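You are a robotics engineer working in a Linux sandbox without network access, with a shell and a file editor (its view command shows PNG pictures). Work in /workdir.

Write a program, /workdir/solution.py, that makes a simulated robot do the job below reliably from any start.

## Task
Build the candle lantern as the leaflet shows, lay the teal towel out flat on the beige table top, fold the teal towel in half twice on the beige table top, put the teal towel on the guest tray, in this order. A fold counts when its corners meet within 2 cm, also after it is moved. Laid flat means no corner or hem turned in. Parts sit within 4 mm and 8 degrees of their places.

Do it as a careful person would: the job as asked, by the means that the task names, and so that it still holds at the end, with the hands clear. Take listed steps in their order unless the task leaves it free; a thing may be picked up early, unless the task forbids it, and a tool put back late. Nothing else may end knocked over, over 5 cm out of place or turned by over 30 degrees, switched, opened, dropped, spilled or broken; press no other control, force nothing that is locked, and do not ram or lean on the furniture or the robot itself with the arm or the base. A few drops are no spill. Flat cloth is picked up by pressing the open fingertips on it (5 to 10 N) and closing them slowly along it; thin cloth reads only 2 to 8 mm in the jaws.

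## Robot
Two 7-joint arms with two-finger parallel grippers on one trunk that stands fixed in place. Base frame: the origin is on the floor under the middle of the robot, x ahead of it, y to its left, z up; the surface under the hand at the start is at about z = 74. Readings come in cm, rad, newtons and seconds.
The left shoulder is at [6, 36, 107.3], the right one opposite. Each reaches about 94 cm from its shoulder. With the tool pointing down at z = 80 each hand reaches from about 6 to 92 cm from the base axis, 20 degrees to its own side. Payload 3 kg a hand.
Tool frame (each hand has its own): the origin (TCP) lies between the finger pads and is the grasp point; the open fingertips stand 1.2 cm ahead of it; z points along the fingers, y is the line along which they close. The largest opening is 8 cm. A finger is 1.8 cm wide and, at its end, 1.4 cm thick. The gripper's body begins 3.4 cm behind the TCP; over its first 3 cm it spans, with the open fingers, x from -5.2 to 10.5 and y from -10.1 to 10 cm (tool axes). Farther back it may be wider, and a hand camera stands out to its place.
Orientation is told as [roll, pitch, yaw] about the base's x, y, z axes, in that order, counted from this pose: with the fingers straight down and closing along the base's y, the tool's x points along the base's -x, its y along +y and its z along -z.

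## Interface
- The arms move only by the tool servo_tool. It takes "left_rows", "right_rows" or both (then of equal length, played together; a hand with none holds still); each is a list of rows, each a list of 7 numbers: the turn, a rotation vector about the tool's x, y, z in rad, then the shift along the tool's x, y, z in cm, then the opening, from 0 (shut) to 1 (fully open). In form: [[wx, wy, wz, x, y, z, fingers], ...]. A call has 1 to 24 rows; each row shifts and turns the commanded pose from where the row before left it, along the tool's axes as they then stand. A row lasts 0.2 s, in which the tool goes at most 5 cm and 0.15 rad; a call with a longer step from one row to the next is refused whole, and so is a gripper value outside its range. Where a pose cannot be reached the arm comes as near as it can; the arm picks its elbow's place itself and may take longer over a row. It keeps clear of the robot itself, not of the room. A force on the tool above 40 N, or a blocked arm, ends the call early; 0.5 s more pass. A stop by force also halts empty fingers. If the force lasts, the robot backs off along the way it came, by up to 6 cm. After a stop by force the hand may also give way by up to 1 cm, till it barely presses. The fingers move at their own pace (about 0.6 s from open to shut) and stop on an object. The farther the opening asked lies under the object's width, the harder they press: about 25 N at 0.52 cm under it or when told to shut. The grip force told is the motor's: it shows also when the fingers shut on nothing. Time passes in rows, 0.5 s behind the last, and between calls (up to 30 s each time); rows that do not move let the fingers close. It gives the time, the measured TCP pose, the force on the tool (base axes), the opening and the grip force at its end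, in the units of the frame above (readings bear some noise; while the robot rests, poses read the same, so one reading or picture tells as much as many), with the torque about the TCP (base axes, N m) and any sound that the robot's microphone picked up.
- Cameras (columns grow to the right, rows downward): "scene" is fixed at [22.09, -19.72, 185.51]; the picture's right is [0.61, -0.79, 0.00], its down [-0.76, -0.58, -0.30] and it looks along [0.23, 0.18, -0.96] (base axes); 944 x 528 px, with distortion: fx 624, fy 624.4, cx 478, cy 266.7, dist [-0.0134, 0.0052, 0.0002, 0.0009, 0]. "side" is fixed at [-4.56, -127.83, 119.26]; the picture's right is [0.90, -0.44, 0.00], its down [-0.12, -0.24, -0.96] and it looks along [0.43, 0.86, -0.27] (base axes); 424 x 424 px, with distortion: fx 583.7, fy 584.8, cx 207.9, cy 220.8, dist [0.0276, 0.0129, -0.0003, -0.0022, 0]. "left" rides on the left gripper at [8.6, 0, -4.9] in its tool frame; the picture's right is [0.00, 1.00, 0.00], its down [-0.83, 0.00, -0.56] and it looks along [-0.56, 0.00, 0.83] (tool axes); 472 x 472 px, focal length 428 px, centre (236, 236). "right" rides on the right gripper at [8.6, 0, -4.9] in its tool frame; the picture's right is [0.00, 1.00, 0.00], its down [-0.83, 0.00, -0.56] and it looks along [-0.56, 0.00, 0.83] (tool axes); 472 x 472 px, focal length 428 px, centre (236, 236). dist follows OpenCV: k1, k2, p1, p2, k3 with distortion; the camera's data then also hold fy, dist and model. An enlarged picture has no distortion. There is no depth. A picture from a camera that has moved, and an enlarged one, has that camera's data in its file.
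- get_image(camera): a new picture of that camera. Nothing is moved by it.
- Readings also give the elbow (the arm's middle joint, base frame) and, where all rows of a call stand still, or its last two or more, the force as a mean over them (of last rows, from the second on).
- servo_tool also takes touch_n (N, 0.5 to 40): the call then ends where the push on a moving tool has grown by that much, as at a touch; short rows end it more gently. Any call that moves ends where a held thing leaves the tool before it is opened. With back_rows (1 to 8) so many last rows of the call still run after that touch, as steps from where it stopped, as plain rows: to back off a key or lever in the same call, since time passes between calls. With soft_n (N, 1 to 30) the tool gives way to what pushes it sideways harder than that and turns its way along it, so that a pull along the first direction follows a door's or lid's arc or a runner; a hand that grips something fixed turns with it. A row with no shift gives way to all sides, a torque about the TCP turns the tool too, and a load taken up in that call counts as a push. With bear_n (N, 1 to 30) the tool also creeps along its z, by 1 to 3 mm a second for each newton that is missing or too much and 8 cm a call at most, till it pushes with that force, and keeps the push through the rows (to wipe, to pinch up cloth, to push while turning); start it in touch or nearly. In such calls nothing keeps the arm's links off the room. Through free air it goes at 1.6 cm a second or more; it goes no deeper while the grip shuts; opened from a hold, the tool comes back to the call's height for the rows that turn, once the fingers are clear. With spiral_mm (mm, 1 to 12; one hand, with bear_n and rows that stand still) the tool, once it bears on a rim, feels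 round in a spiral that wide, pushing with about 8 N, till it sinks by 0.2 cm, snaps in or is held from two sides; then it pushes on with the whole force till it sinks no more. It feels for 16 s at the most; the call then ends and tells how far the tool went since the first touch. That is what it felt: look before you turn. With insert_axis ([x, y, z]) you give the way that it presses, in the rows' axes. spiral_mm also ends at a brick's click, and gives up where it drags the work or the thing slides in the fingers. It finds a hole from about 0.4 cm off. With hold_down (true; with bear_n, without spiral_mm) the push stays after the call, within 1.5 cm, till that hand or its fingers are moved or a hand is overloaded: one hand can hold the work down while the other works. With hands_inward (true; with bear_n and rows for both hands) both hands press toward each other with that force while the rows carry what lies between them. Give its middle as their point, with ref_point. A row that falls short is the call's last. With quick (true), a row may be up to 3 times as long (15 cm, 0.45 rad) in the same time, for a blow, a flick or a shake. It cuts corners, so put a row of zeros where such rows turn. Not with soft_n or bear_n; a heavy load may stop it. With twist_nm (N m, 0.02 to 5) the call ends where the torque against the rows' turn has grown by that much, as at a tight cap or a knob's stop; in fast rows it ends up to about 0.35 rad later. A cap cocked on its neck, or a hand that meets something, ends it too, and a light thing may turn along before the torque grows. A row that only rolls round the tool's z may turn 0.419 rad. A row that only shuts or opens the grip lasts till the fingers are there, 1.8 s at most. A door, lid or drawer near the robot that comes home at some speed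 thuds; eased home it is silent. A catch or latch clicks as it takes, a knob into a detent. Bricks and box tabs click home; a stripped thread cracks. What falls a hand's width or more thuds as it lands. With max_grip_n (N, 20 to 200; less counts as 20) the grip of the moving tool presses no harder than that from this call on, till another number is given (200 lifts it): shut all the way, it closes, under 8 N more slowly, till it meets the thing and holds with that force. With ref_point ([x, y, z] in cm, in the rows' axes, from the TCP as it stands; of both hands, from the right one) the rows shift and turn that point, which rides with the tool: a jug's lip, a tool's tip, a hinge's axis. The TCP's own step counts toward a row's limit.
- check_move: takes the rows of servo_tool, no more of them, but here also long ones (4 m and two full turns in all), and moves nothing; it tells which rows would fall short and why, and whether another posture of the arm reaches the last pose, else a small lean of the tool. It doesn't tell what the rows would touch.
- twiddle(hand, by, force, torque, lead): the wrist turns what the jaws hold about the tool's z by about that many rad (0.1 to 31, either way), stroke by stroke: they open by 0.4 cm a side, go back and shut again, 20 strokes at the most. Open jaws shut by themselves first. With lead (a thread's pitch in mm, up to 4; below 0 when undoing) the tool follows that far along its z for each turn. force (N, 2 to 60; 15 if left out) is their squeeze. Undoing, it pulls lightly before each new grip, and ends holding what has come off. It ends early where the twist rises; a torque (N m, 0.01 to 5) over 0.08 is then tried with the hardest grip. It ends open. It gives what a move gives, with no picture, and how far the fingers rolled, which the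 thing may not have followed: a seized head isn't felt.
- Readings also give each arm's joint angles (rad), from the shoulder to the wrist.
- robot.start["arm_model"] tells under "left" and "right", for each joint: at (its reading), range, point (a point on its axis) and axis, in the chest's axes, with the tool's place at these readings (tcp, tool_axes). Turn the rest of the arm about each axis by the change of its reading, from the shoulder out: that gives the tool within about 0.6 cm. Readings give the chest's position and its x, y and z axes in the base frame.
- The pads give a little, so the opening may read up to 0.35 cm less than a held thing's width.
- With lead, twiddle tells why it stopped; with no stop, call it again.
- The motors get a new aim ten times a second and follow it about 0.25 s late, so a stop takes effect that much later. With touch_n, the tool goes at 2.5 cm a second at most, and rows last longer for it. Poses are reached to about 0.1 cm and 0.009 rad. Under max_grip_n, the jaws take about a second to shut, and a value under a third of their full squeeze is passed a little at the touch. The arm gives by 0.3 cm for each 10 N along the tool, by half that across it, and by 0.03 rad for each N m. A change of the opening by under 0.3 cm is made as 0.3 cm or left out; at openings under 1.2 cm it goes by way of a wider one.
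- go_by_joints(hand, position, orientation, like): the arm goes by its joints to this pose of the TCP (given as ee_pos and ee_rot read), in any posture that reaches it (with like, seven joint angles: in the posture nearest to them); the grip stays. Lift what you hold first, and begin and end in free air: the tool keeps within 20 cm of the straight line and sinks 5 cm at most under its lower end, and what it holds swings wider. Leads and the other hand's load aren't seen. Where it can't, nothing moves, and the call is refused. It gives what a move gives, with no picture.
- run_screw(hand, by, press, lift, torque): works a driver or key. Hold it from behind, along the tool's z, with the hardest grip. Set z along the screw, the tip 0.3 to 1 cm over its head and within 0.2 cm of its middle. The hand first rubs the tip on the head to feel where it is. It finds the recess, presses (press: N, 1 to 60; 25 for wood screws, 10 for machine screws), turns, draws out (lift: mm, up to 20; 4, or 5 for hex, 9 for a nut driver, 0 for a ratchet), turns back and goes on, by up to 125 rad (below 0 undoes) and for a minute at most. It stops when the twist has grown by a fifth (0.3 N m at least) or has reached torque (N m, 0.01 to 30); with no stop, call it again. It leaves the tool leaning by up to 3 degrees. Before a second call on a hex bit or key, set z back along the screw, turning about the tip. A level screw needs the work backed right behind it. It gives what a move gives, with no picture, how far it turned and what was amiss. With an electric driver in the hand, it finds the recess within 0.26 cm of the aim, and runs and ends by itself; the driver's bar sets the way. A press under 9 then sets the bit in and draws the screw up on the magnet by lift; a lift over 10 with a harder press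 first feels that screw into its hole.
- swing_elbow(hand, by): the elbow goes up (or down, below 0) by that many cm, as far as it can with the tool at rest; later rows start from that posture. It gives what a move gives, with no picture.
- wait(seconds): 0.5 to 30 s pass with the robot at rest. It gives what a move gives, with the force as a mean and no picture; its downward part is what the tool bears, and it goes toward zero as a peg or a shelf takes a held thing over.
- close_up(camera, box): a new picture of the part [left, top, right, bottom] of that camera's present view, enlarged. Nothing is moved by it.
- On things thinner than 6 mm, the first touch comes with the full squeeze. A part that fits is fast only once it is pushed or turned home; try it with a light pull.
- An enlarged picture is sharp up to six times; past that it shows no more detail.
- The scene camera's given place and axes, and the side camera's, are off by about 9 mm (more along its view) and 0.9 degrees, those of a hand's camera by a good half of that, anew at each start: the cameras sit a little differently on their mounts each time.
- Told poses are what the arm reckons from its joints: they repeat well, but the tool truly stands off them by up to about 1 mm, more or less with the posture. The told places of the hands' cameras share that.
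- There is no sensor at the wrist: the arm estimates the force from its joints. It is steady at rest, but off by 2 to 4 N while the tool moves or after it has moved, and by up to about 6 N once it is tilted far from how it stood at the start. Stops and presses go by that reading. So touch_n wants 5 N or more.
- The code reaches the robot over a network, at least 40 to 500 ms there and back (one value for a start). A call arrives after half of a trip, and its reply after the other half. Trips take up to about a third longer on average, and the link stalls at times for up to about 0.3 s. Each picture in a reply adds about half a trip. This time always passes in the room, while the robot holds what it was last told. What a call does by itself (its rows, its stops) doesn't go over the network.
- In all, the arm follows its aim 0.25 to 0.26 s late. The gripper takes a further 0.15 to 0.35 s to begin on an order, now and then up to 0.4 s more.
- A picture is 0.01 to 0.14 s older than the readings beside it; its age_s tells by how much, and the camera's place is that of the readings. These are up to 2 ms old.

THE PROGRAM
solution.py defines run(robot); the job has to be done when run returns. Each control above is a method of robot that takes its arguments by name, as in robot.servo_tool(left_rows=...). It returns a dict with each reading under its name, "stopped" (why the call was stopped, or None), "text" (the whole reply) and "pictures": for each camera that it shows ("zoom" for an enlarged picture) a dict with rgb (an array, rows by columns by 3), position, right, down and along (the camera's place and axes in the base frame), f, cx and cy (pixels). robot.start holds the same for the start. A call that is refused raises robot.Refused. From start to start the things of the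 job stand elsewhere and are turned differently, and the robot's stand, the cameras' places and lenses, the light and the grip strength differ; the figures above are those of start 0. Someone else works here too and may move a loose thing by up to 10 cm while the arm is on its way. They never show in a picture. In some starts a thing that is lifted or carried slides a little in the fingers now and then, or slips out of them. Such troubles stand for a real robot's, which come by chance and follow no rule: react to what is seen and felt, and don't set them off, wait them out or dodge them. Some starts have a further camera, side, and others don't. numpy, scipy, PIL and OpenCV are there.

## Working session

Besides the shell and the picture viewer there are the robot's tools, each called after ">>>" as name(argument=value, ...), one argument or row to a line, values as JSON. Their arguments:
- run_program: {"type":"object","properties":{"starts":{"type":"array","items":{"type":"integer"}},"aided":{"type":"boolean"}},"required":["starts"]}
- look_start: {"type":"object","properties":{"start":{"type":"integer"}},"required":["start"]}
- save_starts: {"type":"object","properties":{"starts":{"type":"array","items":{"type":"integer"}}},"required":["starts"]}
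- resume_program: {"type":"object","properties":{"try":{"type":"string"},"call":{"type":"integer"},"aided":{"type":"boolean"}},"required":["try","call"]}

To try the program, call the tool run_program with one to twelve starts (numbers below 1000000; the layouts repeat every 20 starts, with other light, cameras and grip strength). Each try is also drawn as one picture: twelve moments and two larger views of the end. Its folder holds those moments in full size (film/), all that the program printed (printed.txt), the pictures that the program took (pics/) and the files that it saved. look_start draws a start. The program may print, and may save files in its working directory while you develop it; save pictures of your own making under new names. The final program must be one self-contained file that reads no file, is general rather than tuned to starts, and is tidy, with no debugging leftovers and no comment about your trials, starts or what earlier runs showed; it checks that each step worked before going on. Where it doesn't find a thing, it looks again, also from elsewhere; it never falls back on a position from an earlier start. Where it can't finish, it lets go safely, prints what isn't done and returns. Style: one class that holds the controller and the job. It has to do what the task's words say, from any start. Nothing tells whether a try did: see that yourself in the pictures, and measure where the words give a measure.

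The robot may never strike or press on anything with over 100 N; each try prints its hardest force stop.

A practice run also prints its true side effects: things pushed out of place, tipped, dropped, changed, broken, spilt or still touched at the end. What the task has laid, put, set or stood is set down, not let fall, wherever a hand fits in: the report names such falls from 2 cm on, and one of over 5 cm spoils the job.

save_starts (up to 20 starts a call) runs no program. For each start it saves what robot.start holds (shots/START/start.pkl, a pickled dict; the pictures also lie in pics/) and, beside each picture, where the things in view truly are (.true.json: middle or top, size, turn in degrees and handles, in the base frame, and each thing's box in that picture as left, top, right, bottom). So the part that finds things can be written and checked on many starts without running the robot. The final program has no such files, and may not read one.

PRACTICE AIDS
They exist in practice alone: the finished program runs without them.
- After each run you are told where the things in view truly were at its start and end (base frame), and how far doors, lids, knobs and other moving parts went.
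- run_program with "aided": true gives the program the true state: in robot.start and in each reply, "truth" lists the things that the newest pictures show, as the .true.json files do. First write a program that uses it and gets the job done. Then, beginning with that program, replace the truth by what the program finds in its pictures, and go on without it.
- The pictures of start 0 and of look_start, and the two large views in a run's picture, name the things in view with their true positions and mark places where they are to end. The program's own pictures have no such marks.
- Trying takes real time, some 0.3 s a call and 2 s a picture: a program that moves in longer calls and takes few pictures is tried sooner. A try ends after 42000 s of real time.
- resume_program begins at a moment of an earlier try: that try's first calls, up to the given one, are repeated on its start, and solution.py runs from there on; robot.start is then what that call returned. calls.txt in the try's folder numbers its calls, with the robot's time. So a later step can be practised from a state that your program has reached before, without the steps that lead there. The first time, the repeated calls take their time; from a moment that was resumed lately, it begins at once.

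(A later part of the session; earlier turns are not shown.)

```bash
cd /workdir && sed -n 480,900p src/main.py
```

```text
            scores = np.exp((total + math.log(0.4)) / (count + 1))
            scores[(count < 2) | self.barred(ground)] = 0
            for other, foot in {**self.places, **found}.items():
                if other in found or other not in names:
                    scores[np.linalg.norm(ground - foot[:2], axis=1) < 4] = 0
            if scores.max() > part.clarity:
                found[name] = above(ground[scores.argmax()], 0)
        self.places.update(found)
        return found

    def fallen_spots(self, name, views):
        """Up to three places that have the colour of a part, the likeliest first."""
        part, total, count = PARTS[name], 0, 0
        for view in views:
            red, blue, _, seen = self.chart(view, part.radii[0])
            total = total + seen * ~is_teal(red, blue) * np.clip((blue - red) / part.hue, 0, 1)
            count = count + seen
        ground = lattice(GRID_X, GRID_Y)
        scores = cv2.GaussianBlur(total / (count + 0.3), (0, 0), 8).ravel()
        scores[self.barred(ground) | (np.abs(ground[:, 0] - self.near - 30) > 28) | (ground[:, 1] > self.wall - 2)] = 0
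        spots = [foot[:2] for foot in self.places.values()]
        for _ in range(3):
            for spot in spots:
                scores[np.linalg.norm(ground - spot, axis=1) < 6] = 0
            if scores.max() > 0.28:
                spots.append(ground[scores.argmax()])
        return spots[len(self.places):]

    def fit_fallen(self, view, name, spot):
        """How a part lies near a spot: its middle, and the ways that its top may point; or None."""
        part = PARTS[name]
        middle, angle, step, turns = above(spot, part.radii[0]), 0.0, 0.2, np.arange(0, math.pi, 0.09)
        for span in (15, 4, 3):
            centres = middle + step * lattice(*[np.arange(-span, span + 1)] * 2, [0])
            scores = np.array([self.fallen_scores(view, part, centres, angle + turn) for turn in turns])
            turn, centre = np.unravel_index(scores.argmax(), scores.shape)
            middle, angle, step, turns = centres[centre], angle + turns[turn], step / 2, np.linspace(-0.4, 0.4, 5) * step
        if scores.max() < 0.48:
            return None

        def wick(top):
            points = middle + (part.height / 2 + 0.6) * top + np.outer(np.arange(-0.6, 0.61, 0.05), np.cross(top, (0, 0, 1)))
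            light = cv2.remap(view.tint, self.pixels(view, points[None]), None, cv2.INTER_LINEAR)[0, :, 2]
            return np.max(ndimage.grey_closing(light, 11) - light)

        tops = [end * vec(math.cos(angle), math.sin(angle), 0) for end in (1, -1)]
        return Record(middle=middle, tops=[max(tops, key=wick)] if name == "candle" else tops, score=scores.max())

    def part_views(self):
        """Views of the left part of the table, where the lantern's parts are laid out."""
        left = min(self.wall - 22, 43)
        spots = [(20, left - 14), (20, left), (32, left - 3), (32, left - 17)]
        return list(self.views_from("left", [self.overlook("left", (self.near + x, y), 52, 0.45) for x, y in spots]))

    def survey(self):
        """Finds the tray, the table's edges, the leaflet and the parts, and calibrates both cameras."""
        self.travel({"left": self.viewpoint(above((46, 28), 0), 56, 0.5)})
        far_view = self.find_tray()
        self.find_edges([self.look("left")])
        views = self.part_views()
        self.find_edges(views)
        for shift, least in ((0, 0.6), (8, 0.55), (-8, 0.45)):
            spot = self.near + 34 + shift, self.tray.middle[1] + 26
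            views += self.views_from("right", [self.overlook("right", spot, 52, 0.3)])
            self.find_leaflet(views, least)
            if self.leaflet:
                break
        else:
            raise RuntimeError("the leaflet was not found")
        self.find_parts(list(PARTS), views[:4])
        for _ in range(3):
            poses = [self.viewpoint(self.pocket, *stance)
                     for stance in ((19, 0.4, 0), (10, 0, 0), (13, 0, 1.3), (18, 0, 0.2), (13, 0, -1.5))]
            poses = [pose for pose in poses if self.strain("right", *pose[:2]) < 1]
            if self.calibrate("right", POCKET.radii, self.pocket, [far_view, *self.views_from("right", poses)]):
                break
            far_view = self.find_tray()
        else:
            raise RuntimeError("the tray's pocket was not found")
        self.find_tray()
        self.park("right")
        for name in sorted(self.places, key=lambda name: np.linalg.norm(self.places[name][:2] - (55, 25))):
            rim = self.places[name] + (0, 0, PARTS[name].height)
            poses = [self.viewpoint(rim, 20, *stance) for stance in ((0.2, -1.0), (0.2, 0), (0.2, 1.0), (0, 0.5))]
            poses = [pose for pose in poses if self.strain("left", *pose[:2]) < 1 and self.room(*pose[:2]) > 2]
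            if len(poses) > 2 and self.calibrate("left", PARTS[name].radii, rim, list(self.views_from("left", poses[:3]))):
                break

    def find_towel(self, view, height=0.4):
        """The towel's outline in a view: its points, area and rectangle, and its tips, sharpest first."""
        red, blue, _, seen = self.chart(view, height)
        mask = ndimage.binary_opening(seen & is_teal(red, blue))
        mask = largest(ndimage.binary_fill_holes(ndimage.binary_closing(mask, iterations=2)))
        points = cells(mask)
        if len(points) * CELL ** 2 < 15:
            return None
        disc = cv2.getStructuringElement(cv2.MORPH_ELLIPSE, (25, 25)).astype(np.float32)
        angles = 360 * cv2.filter2D((mask | ~seen).astype(np.float32), -1, disc / disc.sum())
        rim = mask & ~ndimage.binary_erosion(mask) & (angles < max(155, angles[mask].min() + 10))
        tips = []
        for angle, point in sorted(zip(angles[rim], cells(rim)), key=lambda pair: pair[0]):
            if all(np.linalg.norm(point - tip.point) > 2.6 for tip in tips):
                inward = unit(points[np.linalg.norm(points - point, axis=1) < 4.5].mean(0) - point)
                tips.append(Record(point=point, inward=inward, angle=float(angle)))
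        return Record(points=points, area=len(points) * CELL ** 2, tips=tips, box=rectangle(points), view=view,
                      whole=not (ndimage.binary_dilation(mask, iterations=3) & ~seen).any())

    def hem_score(self, view, start, end):
        """The share of the way between two points along which the view shows an unbroken hem."""
        shares, offsets = lattice(np.linspace(0.08, 0.92, 50), np.arange(-2.5, 2.55, 0.1)).T
        points = start + np.outer(shares, end - start) + np.outer(offsets, unit(across(end - start)))
        pixels = self.pixels(view, np.c_[points, np.full(len(points), TABLE + 0.8)]).reshape(50, -1, 2)
        strip = cv2.remap(view.tint, pixels, None, cv2.INTER_LINEAR)
        steps = np.linalg.norm(ndimage.gaussian_filter(strip, (0.8, 1, 0), order=(0, 1, 0)), axis=2)
        best = np.zeros(steps.shape[1])
        for row in np.clip(steps / 0.02 - 0.5, 0, 1):
            best = ndimage.maximum_filter1d(best, 5) + row
        return best.max() / len(steps)

    def find_corners(self, view, tip, ways):
        """Measures how well the layers of the folded towel meet at its free corner, which is near tip.

        Counted along the two ways that lead inward from there, outer is the corner of the outline and
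        top that of the top layer: the innermost point from which an edge runs along each way.
        """
        ticks = np.arange(-3, 8, 0.05)
        ground = lattice(ticks, ticks)
        pixels = self.pixels(view, tip + np.c_[ground @ ways, np.zeros(len(ground))]).reshape(len(ticks), -1, 2)
        patch = cv2.remap(np.log(view.picture["rgb"].astype(np.float32) + 20), pixels, None, cv2.INTER_LINEAR)
        red, blue, _ = cv2.split(cv2.remap(view.tint, pixels, None, cv2.INTER_LINEAR))
        cloth = largest(ndimage.binary_opening(is_teal(red, blue), iterations=2))
        runs = []
        for image in (patch, patch.transpose(1, 0, 2)):
            slope = ndimage.gaussian_filter(image, (1.3, 3, 0), order=(1, 0, 0))
            edge = np.linalg.norm(slope - ndimage.gaussian_filter1d(slope, 3, 0), axis=2)
            run = np.clip(0.4 * edge / np.median(edge[120:, 120:]) - 0.6, 0, 1)
            for column in reversed(range(len(ticks) - 2)):
                onward = np.maximum(run[:, column + 1], 0.98 * ndimage.maximum_filter1d(run[:, column + 2], 3))
                run[:, column] = 0.975 * onward + 0.025 * run[:, column]
            runs.append(run)
        scores = ndimage.gaussian_filter(np.minimum(runs[0], runs[1].T) * ndimage.binary_dilation(cloth, iterations=6), 1)[:160, :160]
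        corners = ticks[np.argwhere((scores == ndimage.maximum_filter(scores, 11)) & (scores > max(0.6, min(0.8, scores.max() - 0.1))))]
        if not len(corners):
            raise RuntimeError("the folded towel shows no corner")
        rim = ground[cloth.ravel()]
        outer = rim[rim.sum(1) < rim.sum(1).min() + 3].min(0)
        top = corners[corners.sum(1).argmax()]
        return Record(outer=tip[:2] + outer @ ways, top=tip[:2] + top @ ways, lag=top - outer,
                      spread=np.linalg.norm(corners - outer, axis=1).max())

    # ------------------------------------------------------------------ the lantern

    def sight_ring(self, hand, radii, guess, axes):
        """Hovers over a ring and measures its centre, always from the same place in the tool's axes."""
        for _ in range(3):
            self.travel({hand: (guess - axes @ (2.5, 0, 13), axes)})
            view = self.look(hand)
            centre, score = self.fit_ring(view, radii, guess, 2.0)
            if score < 0.45:
                return None, view
            if np.linalg.norm(centre - guess) < 0.8:
                break
            guess = centre
        return centre, view

    def foot_offset(self, view, name):
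        """How far along the tool's x a held part's foot stands, by the arc that faces the camera."""
        part, (position, axes) = PARTS[name], self.pose[view.hand]
        angles = heading(axes[:, 0]) + np.linspace(-1.15, 1.15, 48)
        foot, score = self.fit_ring(view, part.radii[:1], position - (0, 0, part.grip), 0.9, angles=angles)
        return (foot - position)[:2] @ axes[:2, 0] if score > 0.4 else None

    def search(self, name):
        """Looks for a part that is not where it was: round that place, then all over the table."""
        sweeps = [("left", [(self.near + x, self.wall - y) for x in (10, 24, 36) for y in (22, 38)]),
                  ("right", [(self.near + x, self.tray.middle[1] + y) for y in (44, 22, 2) for x in (10, 24, 36)])]
        if name in self.last_seen:
            spot = self.last_seen.pop(name)[:2]
            spot[1] = min(spot[1], self.wall - 20)
            sweeps.insert(0, ("left" if spot[1] > 5 else "right", spot + [(0, -6), (0, 5), (9, 0)]))
        for hand, spots in sweeps:
            self.park(OTHER[hand])
            poses = [self.overlook(hand, (max(x, 40), y), 50, 0.45 if x > 36 else 0.7) for x, y in spots]
            views = list(self.views_from(hand, poses))
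            if self.find_parts([name], views):
                return
            if PARTS[name].hue and any(self.stand_up(name, spot) for spot in self.fallen_spots(name, views)):
                return
        raise RuntimeError(f"the {name} was not found")

    def stand_up(self, name, spot):
        """Stands a part up that has fallen near a spot; returns whether it lay there.

        The hand takes it with the wrist leaning over its top and tips it upright. Where the arm has no
        room for that, the part is first laid down in a better place.
        """
        part, hand = PARTS[name], "left" if spot[1] > 8 else "right"
        shoulder = vec(6, 36 * SIDE[hand])
        self.park(OTHER[hand])
        for _ in range(3):
            lie = self.fit_fallen(self.look_down(hand, above(spot, part.radii[0]), 22), name, spot)
            if not lie:
                return False
            grips = []
            for top, (pitch, flip) in itertools.product(lie.tops, ((0.85, 0), (0, 0), (0, math.pi))):
                point = above(lie.middle + (part.height / 2 - 0.56 * part.radii[0]) * top, max(part.radii[0], 2.2))
                grip = self.stance(hand, point, {wrap(heading(top) + flip): 0}, (pitch,))
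                grip.point = point
                grip.cost += 20 * grip.fault - 10 * pitch * np.sign(top[:2] @ unit(spot - shoulder) + 0.35)
                grips.append(grip)
            grip = min(grips, key=lambda grip: grip.cost)
            self.travel({hand: (grip.point + (0, 0, 12), grip.axes, OPEN)})
            self.move({hand: [(grip.point + (0, 0, 5),)]}, 3)
            self.grasp(hand, name, grip.point)
            self.rise([hand], 10, 1.0)
            foot = self.free_spot([hand])
            spot, yaws = foot[:2], [wrap(heading(foot[:2] - shoulder) + turn) for turn in (-1.57, 1.57)]
            ease = {yaw: abs(wrap(yaw - grip.yaw)) for yaw in yaws}
            self.set_down(hand, foot, self.stance(hand, foot + (0, 0, part.grip), ease, (-0.62 if grip.pitch else 0,)).axes)
            if grip.pitch:
                return True
            del self.places[name]
        return False

    def part_stance(self, hand, name, foot, pitches):
        yaws = {yaw: 0.4 * abs(yaw) for yaw in np.arange(-1.8, 1.81, 0.2)}
        return self.stance(hand, foot + (0, 0, PARTS[name].grip), yaws, pitches, ignore=name)

    def grasp(self, hand, name, grip):
        if self.move({hand: [(grip,)]}, 0.5, touch_n=9) and self.at(hand)[2] > grip[2] + 0.4:
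            raise RuntimeError(f"the fingers met something on the way down to the {name}")
        self.fingers([hand], [0])
        if not -0.6 < self.gap(hand) - 2 * PARTS[name].radii[0] < 0.3:
            raise RuntimeError(f"the fingers missed the {name}")
        self.held[hand] = name

    def pick(self, hand, name):
        """Takes a part by its sides, looking twice on the way down, and lifts it gently. Returns by how
        much foot_offset is out for this part."""
        part, foot = PARTS[name], self.places[name]
        stance = self.part_stance(hand, name, foot, (0, 0.15, 0.3, 0.45, -0.15) if hand == "left" else (0,))
        self.opening[hand] = OPEN
        rim, _ = self.sight_ring(hand, part.radii, foot + (0, 0, part.height), stance.axes)
        if rim is not None:
            self.move({hand: [(rim + (0, 0, 6),), (rim + (0, 0, 3),)]}, 3)
            nearer, score = self.fit_ring(self.look(hand), part.radii, rim, 1.0)
        if rim is None or score < 0.4 or np.linalg.norm(nearer - rim) > 0.6:
            self.last_seen[name] = self.places.pop(name)
            self.mirages += [foot] * (rim is None)
            raise RuntimeError(f"the {name} is no longer where it was")
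        self.places[name] = foot = rim - (0, 0, part.height)
        self.grasp(hand, name, foot + (0, 0, part.grip))
        expected = (foot - self.at(hand))[:2] @ self.pose[hand][1][:2, 0]
        seen = self.foot_offset(self.look(hand), name) if hand == "right" else None
        self.rise([hand], 8, 1.0)
        del self.places[name]
        return seen - expected if seen is not None and abs(seen - expected) < 0.35 else 0

    def free_spot(self, hands):
        """A place on the table, away from the other things, that these hands reach."""
        def freedom(xy):
            gaps = [np.linalg.norm(xy - foot[:2]) - 9 for foot in self.places.values()]
            gaps.append(np.linalg.norm(self.heap - xy, axis=1).min() - 5)
            gaps += [4 - 2 * self.strain(hand, above(xy, height), attitude()) for hand in hands for height in (3, 20)]
            return min(gaps) - 0.02 * np.linalg.norm(xy - self.at(hands[0])[:2]) - 0.2 * max(0, xy[1] - 14)

        spots = lattice(self.near + np.arange(7, 29, 2), np.arange(self.tray.middle[1] + 20, self.wall - 14, 2))
        return above(max(spots, key=freedom), 0)

    def set_down(self, hand, foot, axes=None):
        """Lowers the held part onto the table; without axes, the tool keeps the pitch that it has."""
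        name = self.held[hand]
        grip = foot + (0, 0, PARTS[name].grip)
        if axes is None:
            axes = self.part_stance(hand, name, foot, (math.asin(self.pose[hand][1][2, 0]),)).axes
        self.travel({hand: (grip + (0, 0, 9), axes)})
        self.move({hand: [(grip + (0, 0, 1.5),)]}, 3)
        self.move({hand: [(above(foot, 1.7),)]}, 0.3, touch_n=6)
        self.fingers([hand], [OPEN])
        self.held[hand], self.places[name] = None, foot
        self.rise([hand], 12)

    def insert(self, name, bias):
        """Lowers the held part into its seat, lets go once it is home, and checks how it stands."""
        part, cup = PARTS[name], PARTS["cup"]
        radii, height = (POCKET.radii, POCKET.height) if name == "cup" else (cup.radii, cup.seat + cup.height)
        axes = attitude()
        self.travel({"right": (above(self.pocket[:2] - 14 * self.tray.axis + (0, 15), part.grip + 9), axes)})
        for _ in range(4):
            target, view = self.sight_ring("right", radii, above(self.pocket, height), axes)
            if target is None:
                raise RuntimeError(f"the seat of the {name} is no longer where it was")
            self.pocket = above(target, POCKET.height)
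            offset = self.foot_offset(view, name)
            if offset is None or abs(offset - bias) > 0.7:
                raise RuntimeError(f"the {name} has slid in the fingers")
            home = above(target - (offset - bias) * axes[:, 0], part.seat + part.grip)
            self.move({"right": [(above(home, part.lip + part.grip + 3),), (above(home, part.lip + part.grip + 1),)]}, 2.5)
            self.move({"right": [(home - (0, 0, 0.5),)]}, 0.4, touch_n=6)
            if 0.35 < self.at("right")[2] - home[2] < 2.3:
                self.fingers(["right"], [0, 0], bear_n=8, spiral_mm=3)
            if abs(self.at("right")[2] - home[2]) < 0.35:
                break
            self.rise(["right"], part.lip + 1, 1.5)
        else:
            raise RuntimeError(f"the {name} does not go into its seat")
        self.fingers(["right"], [OPEN])
        self.held["right"], self.places[name] = None, above(target, part.seat)
        self.move({"right": [(above(self.at("right"), part.seat + part.height + 3),)]}, 2)
        if not self.seated(name):
            raise RuntimeError(f"the {name} does not stand in its seat")
        del self.places[name]

    def seated(self, name):
        part = PARTS[name]
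        rim, _ = self.sight_ring("right", part.radii, above(self.pocket, part.seat + part.height), attitude())
        return rim is not None and np.linalg.norm((rim - self.pocket)[:2]) < 0.55

    def build_lantern(self):
        self.survey()
        self.heap = self.look_at_towel().points[::20]
        for name in PARTS:
            self.mirages.clear()
            for _ in range(8):
                try:
                    if name not in self.places:
                        self.search(name)
                    if self.strain("right", self.places[name] + (3, 3, 20), attitude()) > 0:
                        self.park("right")
                        self.pick("left", name)
                        self.set_down("left", self.free_spot(HANDS))
                    self.park("left")
                    self.insert(name, self.pick("right", name))
                    break
                except RuntimeError as trouble:
                    print(f"Setback: {trouble}")
                    self.let_go()
                    self.park("left")
                    self.find_tray()
            else:
                raise RuntimeError(f"the {name} could not be put in its place")

    # ------------------------------------------------------------------ handling cloth

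    @property
    def bench(self):
        """The free stretch of table between the tray, the leaflet and the robot."""
        right = self.tray.middle[1] + (np.abs(self.tray.axis) @ (TRAY.width, TRAY.length)) / 2
        ends = [self.leaflet.foot + side * LEAFLET.width / 2 * across(self.leaflet.back) for side in (-1, 1)]
        return Record(near=max(self.near + 1.3, 25.5), far=min(end[0] for end in ends), middle=max(0, right + 29.5))

    def look_at_towel(self, spot=None, height=58):
        """Looks for the towel with the right hand, moving on till it sees all of it."""
        self.park("left")
        middle = vec(max(self.near + 16.5, 42), self.bench.middle)
        spots = [middle if spot is None else spot, middle + (8, -25), middle + (8, 15), self.tray.middle]
        towel = None
        for _ in range(4):
            self.travel({"right": self.overlook("right", spots.pop(0) + (0.11 * height, 0), height, 0.4)})
            towel = self.find_towel(self.look("right")) or towel
            if towel and towel.whole:
                break
            if towel:
                spots.insert(0, towel.box.middle)
                height = 60
        if not towel:
            raise RuntimeError("the towel was not found")
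        return towel

    def pinch(self, grips, opening, layers=1, start=5.3, outward=None, lift=(0, 0, 2), skim=None):
        """Presses the open fingertips on the cloth and closes them slowly along it; grips maps each hand
        to a spot and its axes. Returns the hands that came up empty.

        With outward, the spot is that of the inner fingertip, which stays there while the outer one
        comes from beyond the hem. That one is set so much lower that it takes the given number of
        layers. With skim, the tips close at that height without pressing, to take a top layer alone.
        """
        def pose(hand, gap, height):
            spot, axes = grips[hand]
            point = above(spot, height)
            if outward is not None:
                sign = np.sign(axes[:2, 1] @ outward)
                slant = min(0.25, 0.3 * layers / gap) if layers > 1 else 0.08
                axes = tilted(axes, sign * axes[:2, 1], -TUNE.slant if skim else slant)
                point += sign * axes[:, 1] * gap / 2
            return on_tips(point, axes, gap)

        self.move({hand: [pose(hand, opening, start + 3), pose(hand, opening, start)] for hand in grips}, 3)
        if any(np.linalg.norm(self.at(hand) - pose(hand, opening, start)[0]) > 1 for hand in grips):
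            raise RuntimeError("the towel lies out of reach")
        resting = np.mean([self.state[hand + "_wrist_force"][2] for hand in grips])
        press = {} if skim else {"bear_n": 10 + float(np.clip(resting - 0.5, -1.5, 2.5))}
        lowest = skim - TUNE.slant * opening if skim else 0.3 * layers + (0.1 if outward is None else -0.2)
        self.move({hand: [pose(hand, opening, lowest)] for hand in grips}, 0.5, touch_n=8)
        gaps = [opening] * 2 + list(np.arange(opening, 0.7 + 0.45 * layers, -0.36))
        while gaps:
            steps = {}
            for hand in grips:
                height = self.at(hand)[2] - pose(hand, gaps[0], 0)[0][2]
                steps[hand] = [pose(hand, gap, height) for gap in gaps] + [(*pose(hand, gaps[-1] - 0.4, height)[:2], 0)] * 2
            if not self.play(steps, **press):
                break
            gaps = [gap for gap in gaps[1:] if gap < max(map(self.gap, grips)) - 0.1]
        else:
            self.fingers(grips, [0, 0])
        for hand in grips:
            self.held[hand] = "towel"
        goals = {hand: [(self.at(hand) + lift,)] for hand in grips}
        try:
            self.move(goals, 1.5)
        except RuntimeError:
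            self.move(goals, 1.5)
        missed = [hand for hand in grips if self.gap(hand) < 0.15]
        for hand in missed:
            self.held[hand] = None
        return missed

    def check_hold(self, hands, least=0.1):
        if any(self.gap(hand) < least for hand in hands):
            raise RuntimeError("the towel slipped out of the fingers")
```

```bash
cd /workdir && sed -n 900,1353p src/main.py
```

```text
    def release(self, hands, opening=4.0, still=None):
        """Opens the fingers slowly; with still, the finger that lies that way stays where it is."""
        steps = {}
        for hand in hands:
            position, axes = self.pose[hand]
            shift = 0 if still is None else -axes[:, 1] * np.sign(axes[:2, 1] @ still) / 2
            steps[hand] = [(position + shift * (gap - self.gap(hand)) + (0, 0, 0.03 * row), axes, gap)
                           for row, gap in enumerate(np.linspace(self.gap(hand) + 0.8, opening, 7), 1)]
            self.held[hand] = None
        self.play(steps)

    def turn_out(self, way, opening):
        """Lets go of a hem that has curled back, and sweeps it over with the trailing fingers."""
        self.release(HANDS, opening, way)
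        sweep = ((opening / 2 + 0.5, 0.1), (opening / 2 + 3.7, 2.3), (opening / 2 + 3.7, 8))
        self.move({hand: [(self.at(hand) + (*(ahead * way), up), tilted(self.pose[hand][1], -way, 0.1)) for ahead, up in sweep]
                   for hand in HANDS}, 2)

    # ------------------------------------------------------------------ laying the towel flat

    def tip_grip(self, hand, tip, closing, inset=3.2, turn=0.0):
        """Where and how to pinch a tip, the fingers closing about along the given direction."""
        xy = tip.point + inset * tip.inward
        yaws = {}
        for flip, (skew, cost) in itertools.product((-1, 1), ((0, 0), (-0.4, 1), (0.4, 1), (-0.8, 2), (0.8, 2), (1.57, 3))):
            yaw = wrap(heading(closing) + flip * math.pi / 2 + skew)
            later = SIDE[hand] * wrap(yaw + turn)
            yaws[yaw] = cost + 0.5 * abs(later + 0.6) + 3 * max(0, later - 1.4, -2.2 - later)
        stance = self.stance(hand, above(xy, 1.6), yaws)
        stance.xy = xy
        return stance

    def take_tip(self, hand, tip, crosswise=False):
        """Pinches a tip of the towel after a closer look; returns the way the cloth ran from it."""
        for attempt in range(4):
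            grip = self.tip_grip(hand, tip, across(tip.inward) if crosswise else tip.inward)
            self.travel({hand: (above(tip.point + 2 * tip.inward, 16), grip.axes, OPEN)})
            towel = self.find_towel(self.look(hand))
            tips = [seen for seen in (towel.tips if towel else []) if np.linalg.norm(seen.point - tip.point) < 4 + attempt]
            if tips:
                tip = min(tips, key=lambda seen: np.linalg.norm(seen.point - tip.point) + seen.angle / 30)
            elif not towel or np.linalg.norm(towel.points - tip.point - 3 * tip.inward, axis=1).min() > 1:
                break
            grip = self.tip_grip(hand, tip, across(tip.inward) if crosswise else tip.inward, 3.2 + 0.6 * attempt)
            if not self.pinch({hand: (grip.xy, grip.axes)}, 6.0 if attempt or crosswise else 5.0):
                return wrap(heading(tip.inward) - grip.yaw)
            crosswise = not crosswise
        raise RuntimeError("a tip of the towel could not be pinched")

    def stretch(self, span, yaws):
        """Lifts the towel with both hands and draws it taut; returns how far apart the hands are."""
        bench = self.bench
        x = max(bench.near + 23, 53)
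        self.move({hand: [(above(self.at(hand), max(12, self.at(hand)[2] - TABLE)),),
                          (above((x, bench.middle + SIDE[hand] * span / 2), 34), attitude(yaws[hand]))]
                   for hand in HANDS})
        for _ in range(3):
            self.check_hold(HANDS)
            self.move({hand: [(above((x, bench.middle + SIDE[hand] * 27), 34),)] for hand in HANDS}, 0.5, touch_n=5)
            span = self.at("left")[1] - self.at("right")[1]
            if span > 53 or self.state["right_wrist_force"][1] - self.state["left_wrist_force"][1] > 4:
                break
        self.check_hold(HANDS)
        return span

    def spread(self, span, yaws, length, margin):
        """Lays the towel, which hangs so long from both hands, on the bench from the far side to the near.
        Its hem meets the table in motion, so that it trails out. margin is the cloth in the fingers."""
        bench = self.bench
        end = bench.near + margin
        run = min(length + 8, bench.far + 0.3 - end)

        def path(hand, points):
            y = bench.middle + SIDE[hand] * span / 2
            axes = self.stance(hand, above((end, y), 2.4), {yaws[hand]: 0}).axes
            return [(above((end + back, y), height), axes) for back, height in points]

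        self.move({hand: path(hand, [(run, length + 1.2)]) for hand in HANDS}, 3)
        self.note(self.robot.wait(seconds=1.5))
        self.check_hold(HANDS)
        curve = [(run - 3, length + 0.2), (run - 11, length - 2.7), (0.42 * run, 0.6 * length), (3.5, 4.4), (0, 2.4)]
        self.move({hand: path(hand, curve) for hand in HANDS}, 4.8)

    def trail(self, hand):
        """Hangs the towel from one hand and draws its end along the table; returns the tip of that end.

        The end has to meet the table at a shallow angle, or it rolls under and shows blunt.
        """
        free, side, top = OTHER[hand], SIDE[hand], 56
        x, y = max(self.near + 18, 47), np.clip(self.bench.middle - side * 16, -16, 16)

        def pose(along, height):
            return above((x, y + side * along), height), attitude(0, -0.027 * max(0, height - 23))

        for attempt in range(4):
            self.park(free)
            self.move({hand: [pose(0, top)]})
            self.note(self.robot.wait(seconds=2))
            self.move({hand: [pose(26, top - 10.5), pose(45, 0.7 * top - 14.5)],
                       free: [(), self.viewpoint(above((x, y + side * 9), 0), 40, 0.3)]})
            self.check_hold([hand])
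            tail = self.find_towel(self.look(free))
            tip = min(tail.tips, key=lambda tip: side * tip.point[1], default=None) if tail else None
            if not tip or side * (tip.point[1] - y) > 22:
                top = max(34, top - 11)
            elif tip.angle < 126 or attempt > 1:
                return tip
        raise RuntimeError("the towel's hanging end was not found")

    def spread_by_diagonal(self, towel, skip):
        """Hangs the towel by a tip and takes the tip that hangs lowest, till both are opposite corners.

        A square tip is likely a true corner. So are those that trailed when the towel was last laid, and
        of a folded towel the near left one; of a heap, one toward the right hand is preferred. skip passes
        over tips that were tried in vain.
        """
        folded = towel.area > 0.85 * towel.box.length * towel.box.width
        liking = vec(-0.2, 0.2) if folded else vec(0.12, 0) if towel.area > 450 else vec(0.03, -0.06)

        def hand_for(tip):
            return "left" if tip.point[1] > self.bench.middle + 4 else "right"

        def cost(tip):
            return abs(tip.angle - 105) / 25 + self.tip_grip(hand_for(tip), tip, tip.inward).cost - liking @ tip.point

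        tip = sorted(towel.tips, key=cost)[skip % len(towel.tips)]
        hand = hand_for(tip)
        self.park(OTHER[hand])
        runs = {hand: self.take_tip(hand, tip)}
        self.rise([hand], 6)
        for hangs in range(1, 5):
            free, side = OTHER[hand], SIDE[hand]
            if self.held[free]:
                self.move({hand: [(self.at(hand) + (0, 0, 6),)], free: [(self.at(free) + (0, side * 6, -8),)]}, 3)
                self.release([free], 5.0)
                self.move({free: [(self.at(free) + (0, -side * 8, 6),)]})
            runs[free] = self.take_tip(free, self.trail(hand), crosswise=True)
            yaws = {key: float(np.clip(wrap(-SIDE[key] * math.pi / 2 - runs[key]), -1.5, 1.5)) for key in HANDS}
            span = self.stretch(np.linalg.norm(self.at("left") - self.at("right")), yaws)
            if span > (47, 45, 40, 0)[hangs - 1]:
                break
            hand = free
        self.spread(span - 4, yaws, 25.5, 5.0)
        self.release(HANDS)
        self.rise(HANDS, 8)

    def square_tips(self, towel):
        """For each corner of the towel's rectangle, nearest first, the square tip that lies in it, or None."""
        box = towel.box
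        corners = [box.middle + a * box.length / 2 * box.axis + b * box.width / 2 * across(box.axis)
                   for a in (-1, 1) for b in (-1, 1)]
        return [next((tip for tip in towel.tips if tip.angle < 131 and np.linalg.norm(tip.point - corner) < 3), None)
                for corner in sorted(corners, key=lambda corner: corner[0])]

    def long_edge(self, towel):
        """A long edge to lift the towel by, with a grip for each end; or None.

        That is the near edge if it lies clean. Else it is the farthest one that shows from end to end,
        for one that runs under other cloth would wrap the towel round itself.
        """
        pairs = [(pair, 1) for pair in itertools.combinations(towel.tips, 2)]
        near_tips = self.square_tips(towel)[:2]
        if all(near_tips) and towel.area > 0.9 * TOWEL.length * TOWEL.width and towel.box.width > TOWEL.width - 0.3:
            pairs.append((near_tips, -1))
        choices = []
        for pair, way in pairs:
            right, left = sorted(pair, key=lambda tip: tip.point[1])
            edge = left.point - right.point
            misfit, outward = np.linalg.norm(edge) - TOWEL.length, -way * unit(across(edge))
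            behind = np.sum((towel.points - left.point) @ outward < 0) * CELL ** 2
            if edge[1] < 25 or not -7 < misfit < 2.5 or behind < 200 or min(left.angle, right.angle) > 135:
                continue
            score = self.hem_score(towel.view, right.point, left.point)
            if score > 0.66:
                tips, turn = {"left": left, "right": right}, math.pi / 2 - heading(edge)
                grips = {hand: self.tip_grip(hand, tips[hand], outward, turn=turn) for hand in HANDS}
                cost = abs(misfit) / 2 - 8 * score + sum(max(0, tip.angle - 112) / 15 - 0.2 * tip.point[0] for tip in pair)
                if max(grip.fault for grip in grips.values()) < 1.5:
                    choices.append(Record(cost=cost + 50 * way, tips=tips, grips=grips, turn=turn, outward=outward))
        return min(choices, key=lambda choice: choice.cost, default=None)

    def spread_by_edge(self, edge):
        missed, margin = HANDS, 3.6
        self.travel({hand: (above(grip.xy, 15), grip.axes, 5.0) for hand, grip in edge.grips.items()})
        for extra in (0, 0.9, 1.8):
            spots = {hand: edge.grips[hand].xy + extra * edge.tips[hand].inward for hand in missed}
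            if extra:
                missed = self.pinch({hand: (spots[hand], edge.grips[hand].axes) for hand in missed}, 5.0 + extra / 2, start=3.3)
            else:
                missed = self.pinch({hand: (spots[hand] - 0.3 * edge.tips[hand].inward - 1.5 * edge.outward, edge.grips[hand].axes)
                                     for hand in missed}, 4.4, 1, 3.3, edge.outward)
            if not missed:
                break
        else:
            raise RuntimeError("a corner of the towel could not be pinched")
        yaws = {hand: wrap(grip.yaw + edge.turn) for hand, grip in edge.grips.items()}
        span = self.stretch(min(np.linalg.norm(self.at("left") - self.at("right")), 36), yaws)
        self.spread(span - (1.2 if span < 45 else 4), yaws, TOWEL.width + 1.7 - margin, margin)
        if edge.outward[0] > 0:
            self.turn_out(vec(-1, 0), 2.4)
        else:
            self.release(HANDS, 6.0, vec(1, 0))
            self.rise(HANDS, 8)

    def lies_flat(self, towel):
        """Whether the outline is that of the whole towel, with four square corners, all on the table."""
        return (all(self.square_tips(towel)) and towel.area > 0.962 * TOWEL.length * TOWEL.width
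                and abs(towel.box.axis[1]) > 0.85 and towel.points[:, 0].min() > self.near - 0.6)

    def flatten(self):
        """Spreads the towel till it lies flat; returns its outline."""
        lifts = setbacks = 0
        for _ in range(24):
            try:
                towel = self.look_at_towel()
                if self.lies_flat(towel):
                    return towel
                edge = self.long_edge(towel) if lifts < 6 and setbacks < 2 else None
                lifts = lifts + 1 if edge else 0
                if edge:
                    self.spread_by_edge(edge)
                else:
                    self.spread_by_diagonal(towel, setbacks)
                setbacks = 0
            except RuntimeError as trouble:
                print(f"Setback: {trouble}")
                setbacks += 1
                self.let_go()
        raise RuntimeError("the towel could not be laid flat")

    # ------------------------------------------------------------------ folding the towel

    @staticmethod
    def leftward(towel):
        """The axis of the towel's rectangle that points most to the left."""
        axis = max((towel.box.axis, across(towel.box.axis)), key=lambda axis: abs(axis[1]))
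        return axis * np.sign(axis[1])

    @staticmethod
    def crossing(towel, axis, along):
        """The two ends of a cut across the towel, so far along an axis from its middle; the right one first."""
        lengthwise, crosswise = ((towel.points - towel.box.middle) @ np.c_[axis, across(axis)]).T
        cut = crosswise[np.abs(lengthwise - along) < 1]
        if not len(cut):
            raise RuntimeError("the towel's outline has a gap")
        return towel.box.middle + along * axis + np.outer(np.percentile(cut, (0.5, 99.5)), across(axis))

    def check_fold(self, towel, length, width):
        if not (-2 < towel.box.length - length < 3.5 and -1.5 < towel.box.width - width < 3
                and towel.area > 0.85 * towel.box.length * towel.box.width):
            raise RuntimeError(f"the folded towel measures {towel.box.length:.1f} by {towel.box.width:.1f} cm")

    def folding_place(self):
        """Where the middle of the first fold is to lie: in reach, beside the tray and clear of the leaflet."""
        foot, back = self.leaflet.foot, self.leaflet.back

        def cost(place):
            x, y = place
            sides = np.clip(y + vec(-2, 24) - foot[1], -LEAFLET.width / 2, LEAFLET.width / 2)
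            far = np.min(foot[0] - sides * back[1] / back[0]) - x - TOWEL.width / 2
            spare = x - TOWEL.width / 2 - self.near
            return (3 * max(0, 7.5 - far, -0.3 - spare, 40.5 - x) + 0.3 * max(0, 3.5 - spare) + 0.1 * abs(x - 51)
                    + 0.05 * abs(y + 9.5) + self.strain("left", above((x + 12, y), 3), attitude(0, 0.05, 0.1)))

        return min(lattice(np.arange(39, 66, 0.5), self.tray.middle[1] + np.arange(24.5, 45, 0.5)), key=cost)

    def first_fold(self, towel):
        """Lifts the towel by its short midline, so that it hangs double, and lays it down to the right.

        The next fold will push the inner layer out by its own thickness. To share that between both
        pairs of corners, the wrists lean apart here, which sets the upper layer a little nearer.
        """
        outward, reach = -across(self.leftward(towel)), TOWEL.width / 2 - 3.2
        x, y = self.folding_place()
        spots = {hand: self.crossing(towel, outward, SIDE[hand] * reach).mean(0) + 0.3 * across(outward) for hand in HANDS}
        lean = max((0.05, 0.15, 0.25), key=lambda pitch: pitch - sum(
            self.strain("left", above(xy, 2), attitude(0, pitch, 0.1)) for xy in (spots["left"], (x + reach, y))))
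        pitches, rolls = {"left": lean, "right": lean - 0.35}, {"left": TUNE.far, "right": -TUNE.near}
        grips = {hand: (spots[hand], attitude(heading(outward) + TUNE.psi, pitches[hand])) for hand in HANDS}

        def paths(points):
            return {hand: [(above((x + SIDE[hand] * reach, y + back), height),
                            tilted(attitude(TUNE.psi, pitches[hand]), vec(0, 1), np.clip(rolls[hand], -most, most)))
                           for back, height, most in points] for hand in HANDS}

        self.travel({hand: (above(xy, 18) + (0, 6 * SIDE[hand], 0), axes, 6.0) for hand, (xy, axes) in grips.items()})
        if self.pinch(grips, 6.0, start=2.0):
            raise RuntimeError("the towel's midline could not be pinched")
        self.move(paths([(towel.box.middle[1] - y, 12, 0), (towel.box.middle[1] - y + 2, 25, 0.5), (30, 24.3, 1.2)]), 3)
        self.note(self.robot.wait(seconds=1.5))
        self.check_hold(HANDS)
        self.move(paths([(26, 23.3, 1.2), (15, 19.9, 1.2), (10, 13.3, 1.0), (5, 7.5, 0.7), (2, 4.6, 0.35), (0, 3, 0.2)]), 4.8)
        self.release(HANDS)
        self.rise(HANDS, 8)
        half = self.look_at_towel(vec(x + 2, y + 10), 50)
        self.check_fold(half, TOWEL.width, TOWEL.length / 2)
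        if math.dist(*self.crossing(half, self.leftward(half), 8)) > TOWEL.width + 1.3:
            raise RuntimeError("the first fold is askew")
        return half

    def second_fold(self, half):
        """Takes both layers at the far edge and turns them over, kept taut, onto the near edge."""
        axis = self.leftward(half)
        edge = np.array([self.crossing(half, axis, along)[0] for along in np.linspace(-5, 8, 6)])
        axis = unit(vec(np.polyfit(edge[:, 1], edge[:, 0], 1)[0], 1))
        outward, grips, hems = -across(axis), {}, {}
        for hand in HANDS:
            along = (half.box.middle - edge.mean(0)) @ axis + SIDE[hand] * (half.box.width / 2 - (4.0 if hand == "left" else 3.2))
            spot = edge.mean(0) + along * axis
            grips[hand] = spot - TUNE.margin * outward, attitude(heading(outward) - SIDE[hand] * math.pi / 2, -0.25)
            hems[hand] = spot - TOWEL.width * outward
        self.travel({hand: (above(xy, 16), axes, TUNE.margin + 0.8) for hand, (xy, axes) in grips.items()})
        self.pinch(grips, TUNE.margin + 0.8, 2, 2.8, outward, lift=(*(-TUNE.ease * outward), 2))
        self.check_hold(HANDS, 0.45)
        first, paths = TOWEL.width - TUNE.margin + 0.4 - TUNE.ease, {}
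        for hand in HANDS:
            last = TUNE.end + TUNE.margin - 4.6 + TUNE.extra * (hand == "right")
            arc = [((1 + math.cos(angle)) / 2, 1.2 + (TUNE.apex - 1.2) * math.sin(angle))
                   for angle in np.linspace(0.4, 2.8, 8)] + [(0, 2.8)]
            paths[hand] = [on_tips(above(hems[hand] + (last + (first - last) * share) * outward, height),
                                   tilted(grips[hand][1], -outward, TUNE.roll * (1 - share))) for share, height in arc]
        self.move(paths, 2.8)
        self.check_hold(HANDS, 0.3)
        self.turn_out(-outward, TUNE.gape)
        middle = (hems["left"] + hems["right"]) / 2 + 7 * outward
        self.square_up(middle, outward, 0, 1.4)
        return self.look_at_towel(middle, 42)

    def tug(self, corners, ways, floor, skim):
        """Scoops up the top layer at its corner and draws it out toward the other corners; returns how
        thick the cloth was that came up. More than one layer is put back as it lay."""
        spot = corners.top + (3.3, 3.8) @ ways
        axes = attitude(heading(ways[0]) + math.pi / 2, -0.2)
        pull = np.clip((0.1, 0.5) - corners.lag, -TUNE.pull, (0, 1)) @ ways
        self.travel({"right": (above(spot - 2 * ways[0], 14), axes, 3.8)})
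        self.pinch({"right": (spot, axes)}, 3.8, 1, floor + 4.5, -ways[0], (0, 0, TUNE.lift), floor + skim)
        thickness, start = self.gap("right"), self.at("right")
        if not 0.15 < thickness < 0.57:
            pull *= 0
        self.move({"right": [(start + (*(0.6 * pull), 0),), (above(start[:2] + pull, floor + 3.0),)]}, 0.9)
        self.release(["right"], 4.6, ways[0])
        self.rise(["right"], 6, 2)
        return thickness

    def look_at_corners(self, tip, ways, floor):
        return self.find_corners(self.look_down("right", above(tip + ways.sum(0), floor + 2), 19), above(tip, floor + 2), ways)

    def square_up(self, spot, foldward, floor, aim):
        """Makes the four corners of the twice-folded towel meet within aim if it can, and in any case
        within what the job allows. The last fold lies toward foldward; floor is what the towel lies on.

        The top layer goes round the others at that fold, and so falls short of them.
        """
        packet = self.look_at_towel(spot, 42)
        self.check_fold(packet, TOWEL.length / 2, TOWEL.width / 2)
        inward = across(packet.box.axis) * np.sign(across(packet.box.axis) @ foldward)
        ways = np.array([inward, -across(inward)])
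        corners = self.look_at_corners(packet.box.middle - vec(packet.box.width, packet.box.length) / 2 @ ways, ways, floor)
        skim, tugs = TUNE.skim, 0
        while aim < corners.spread < 3.4 and tugs < (2 if corners.spread < 1.8 else 5):
            thickness = self.tug(corners, ways, floor, skim)
            skim += -0.2 if thickness < 0.15 else 0.2 if thickness > 0.57 else 0
            corners, tugs = self.look_at_corners(corners.outer, ways, floor), tugs + 1
        if corners.spread > 1.85:
            raise RuntimeError(f"the towel's corners lie {corners.spread:.1f} cm apart")

    def put_on_tray(self, packet):
        """Takes the folded towel by its last fold and draws it, fold first, over the rim into the tray."""
        axis, side = self.leftward(packet), across(self.tray.axis)
        outward, yaw = -across(axis), heading(axis)
        spot = self.crossing(packet, axis, 0)[0] - 5.5 * outward
        self.travel({"right": (above(spot, 16), attitude(yaw), 6.3)})
        self.pinch({"right": (spot, attitude(yaw))}, 6.3, 4, 4.0, outward)
        self.check_hold(["right"], 0.7)
        start, square = self.at("right")[:2], heading(self.tray.axis)
        bay = self.tray.middle + TRAY.bay * self.tray.axis
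        turn = [(start + (4, -3), 5, yaw - 0.4, 0.1), (start + (5, -9), 5, yaw - 1, 0.2), (start + (4, -15), 5.5, square, 0.25)]
        enter = [(bay - 0.5 * self.tray.axis + back * side, height, square + TUNE.twist * (back < 20), lean)
                 for back, height, lean in ((21, 6, 0.3), (17, 8.5, 0.5), (3, 8.5, 0.5), (-1.5, 7.5, 0.5), (-2.4, 5, 0))]
        self.move({"right": [(above(xy, height), tilted(attitude(yaw), across(vec(math.cos(yaw), math.sin(yaw))), lean))
                             for xy, height, yaw, lean in turn + enter]}, 1.8)
        self.check_hold(["right"], 0.5)
        self.move({"right": [(above(self.at("right"), 3.4),)]}, 0.5, touch_n=6)
        self.release(["right"], 6.5, side)
        self.rise(["right"], 8, 2)
        self.square_up(bay, -side, TRAY.floor, 1.65)
        packet = self.look_at_towel(bay, 42)
        if np.any(np.abs((packet.points - bay) @ np.c_[self.tray.axis, side]).max(0) > vec(*TRAY.bay_size) / 2 + 1.5):
            raise RuntimeError("the towel does not lie within the tray")

    def serve_towel(self):
        for _ in range(6):
            towel = self.flatten()
            try:
                self.put_on_tray(self.second_fold(self.first_fold(towel)))
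                return
            except RuntimeError as trouble:
                print(f"Setback: {trouble}")
                self.let_go()
        raise RuntimeError("the towel could not be folded and laid on the tray")

    # ------------------------------------------------------------------ the job

    def lay_down(self, hand):
        """Lays whatever a hand holds on a free part of the table."""
        if self.held[hand] in PARTS:
            self.set_down(hand, self.free_spot([hand]))
            return
        x, y = max(self.near + 14, 46), self.bench.middle
        self.travel({hand: (above((x, y - 6 * SIDE[hand]), 26), attitude())})
        self.move({hand: [(above((x, y + 12 * SIDE[hand]), 9),)]}, 3)
        self.move({hand: [(above(self.at(hand), 4),)]}, 0.5, touch_n=8)
        self.release([hand])

    def let_go(self):
        """Sets down whatever the hands still hold and takes them clear."""
        for hand in HANDS:
            name = self.held[hand]
            if name in PARTS:
                self.fingers([hand], [0])
                self.last_seen[name] = self.at(hand)
            if self.gap(hand) < (2 * PARTS[name].radii[0] - 0.6 if name in PARTS else 0.1):
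                self.held[hand] = None
        if all(self.held.values()):
            self.held["left"] = None
        for hand in sorted(HANDS, key=lambda hand: bool(self.held[hand])):
            for _ in range(3):
                try:
                    if self.held[hand]:
                        self.lay_down(hand)
                    if self.gap(hand) < OPEN - 2:
                        self.fingers([hand], [min(OPEN, self.gap(hand) + 3)])
                    self.park(hand)
                    break
                except (RuntimeError, self.robot.Refused) as trouble:
                    print(f"Setback: {trouble}")

    def run(self):
        steps = [("the lantern", self.build_lantern), ("the towel", self.serve_towel)]
        while steps:
            try:
                steps[0][1]()
                steps.pop(0)
            except (RuntimeError, self.robot.Refused) as trouble:
                print(f"Not done: {' and '.join(name for name, _ in steps)} ({trouble}).")
                self.let_go()
                return
        self.park("right")
        print("Done: the lantern is built and the folded towel lies on the tray.")


def run(robot):
    Job(robot).run()
```

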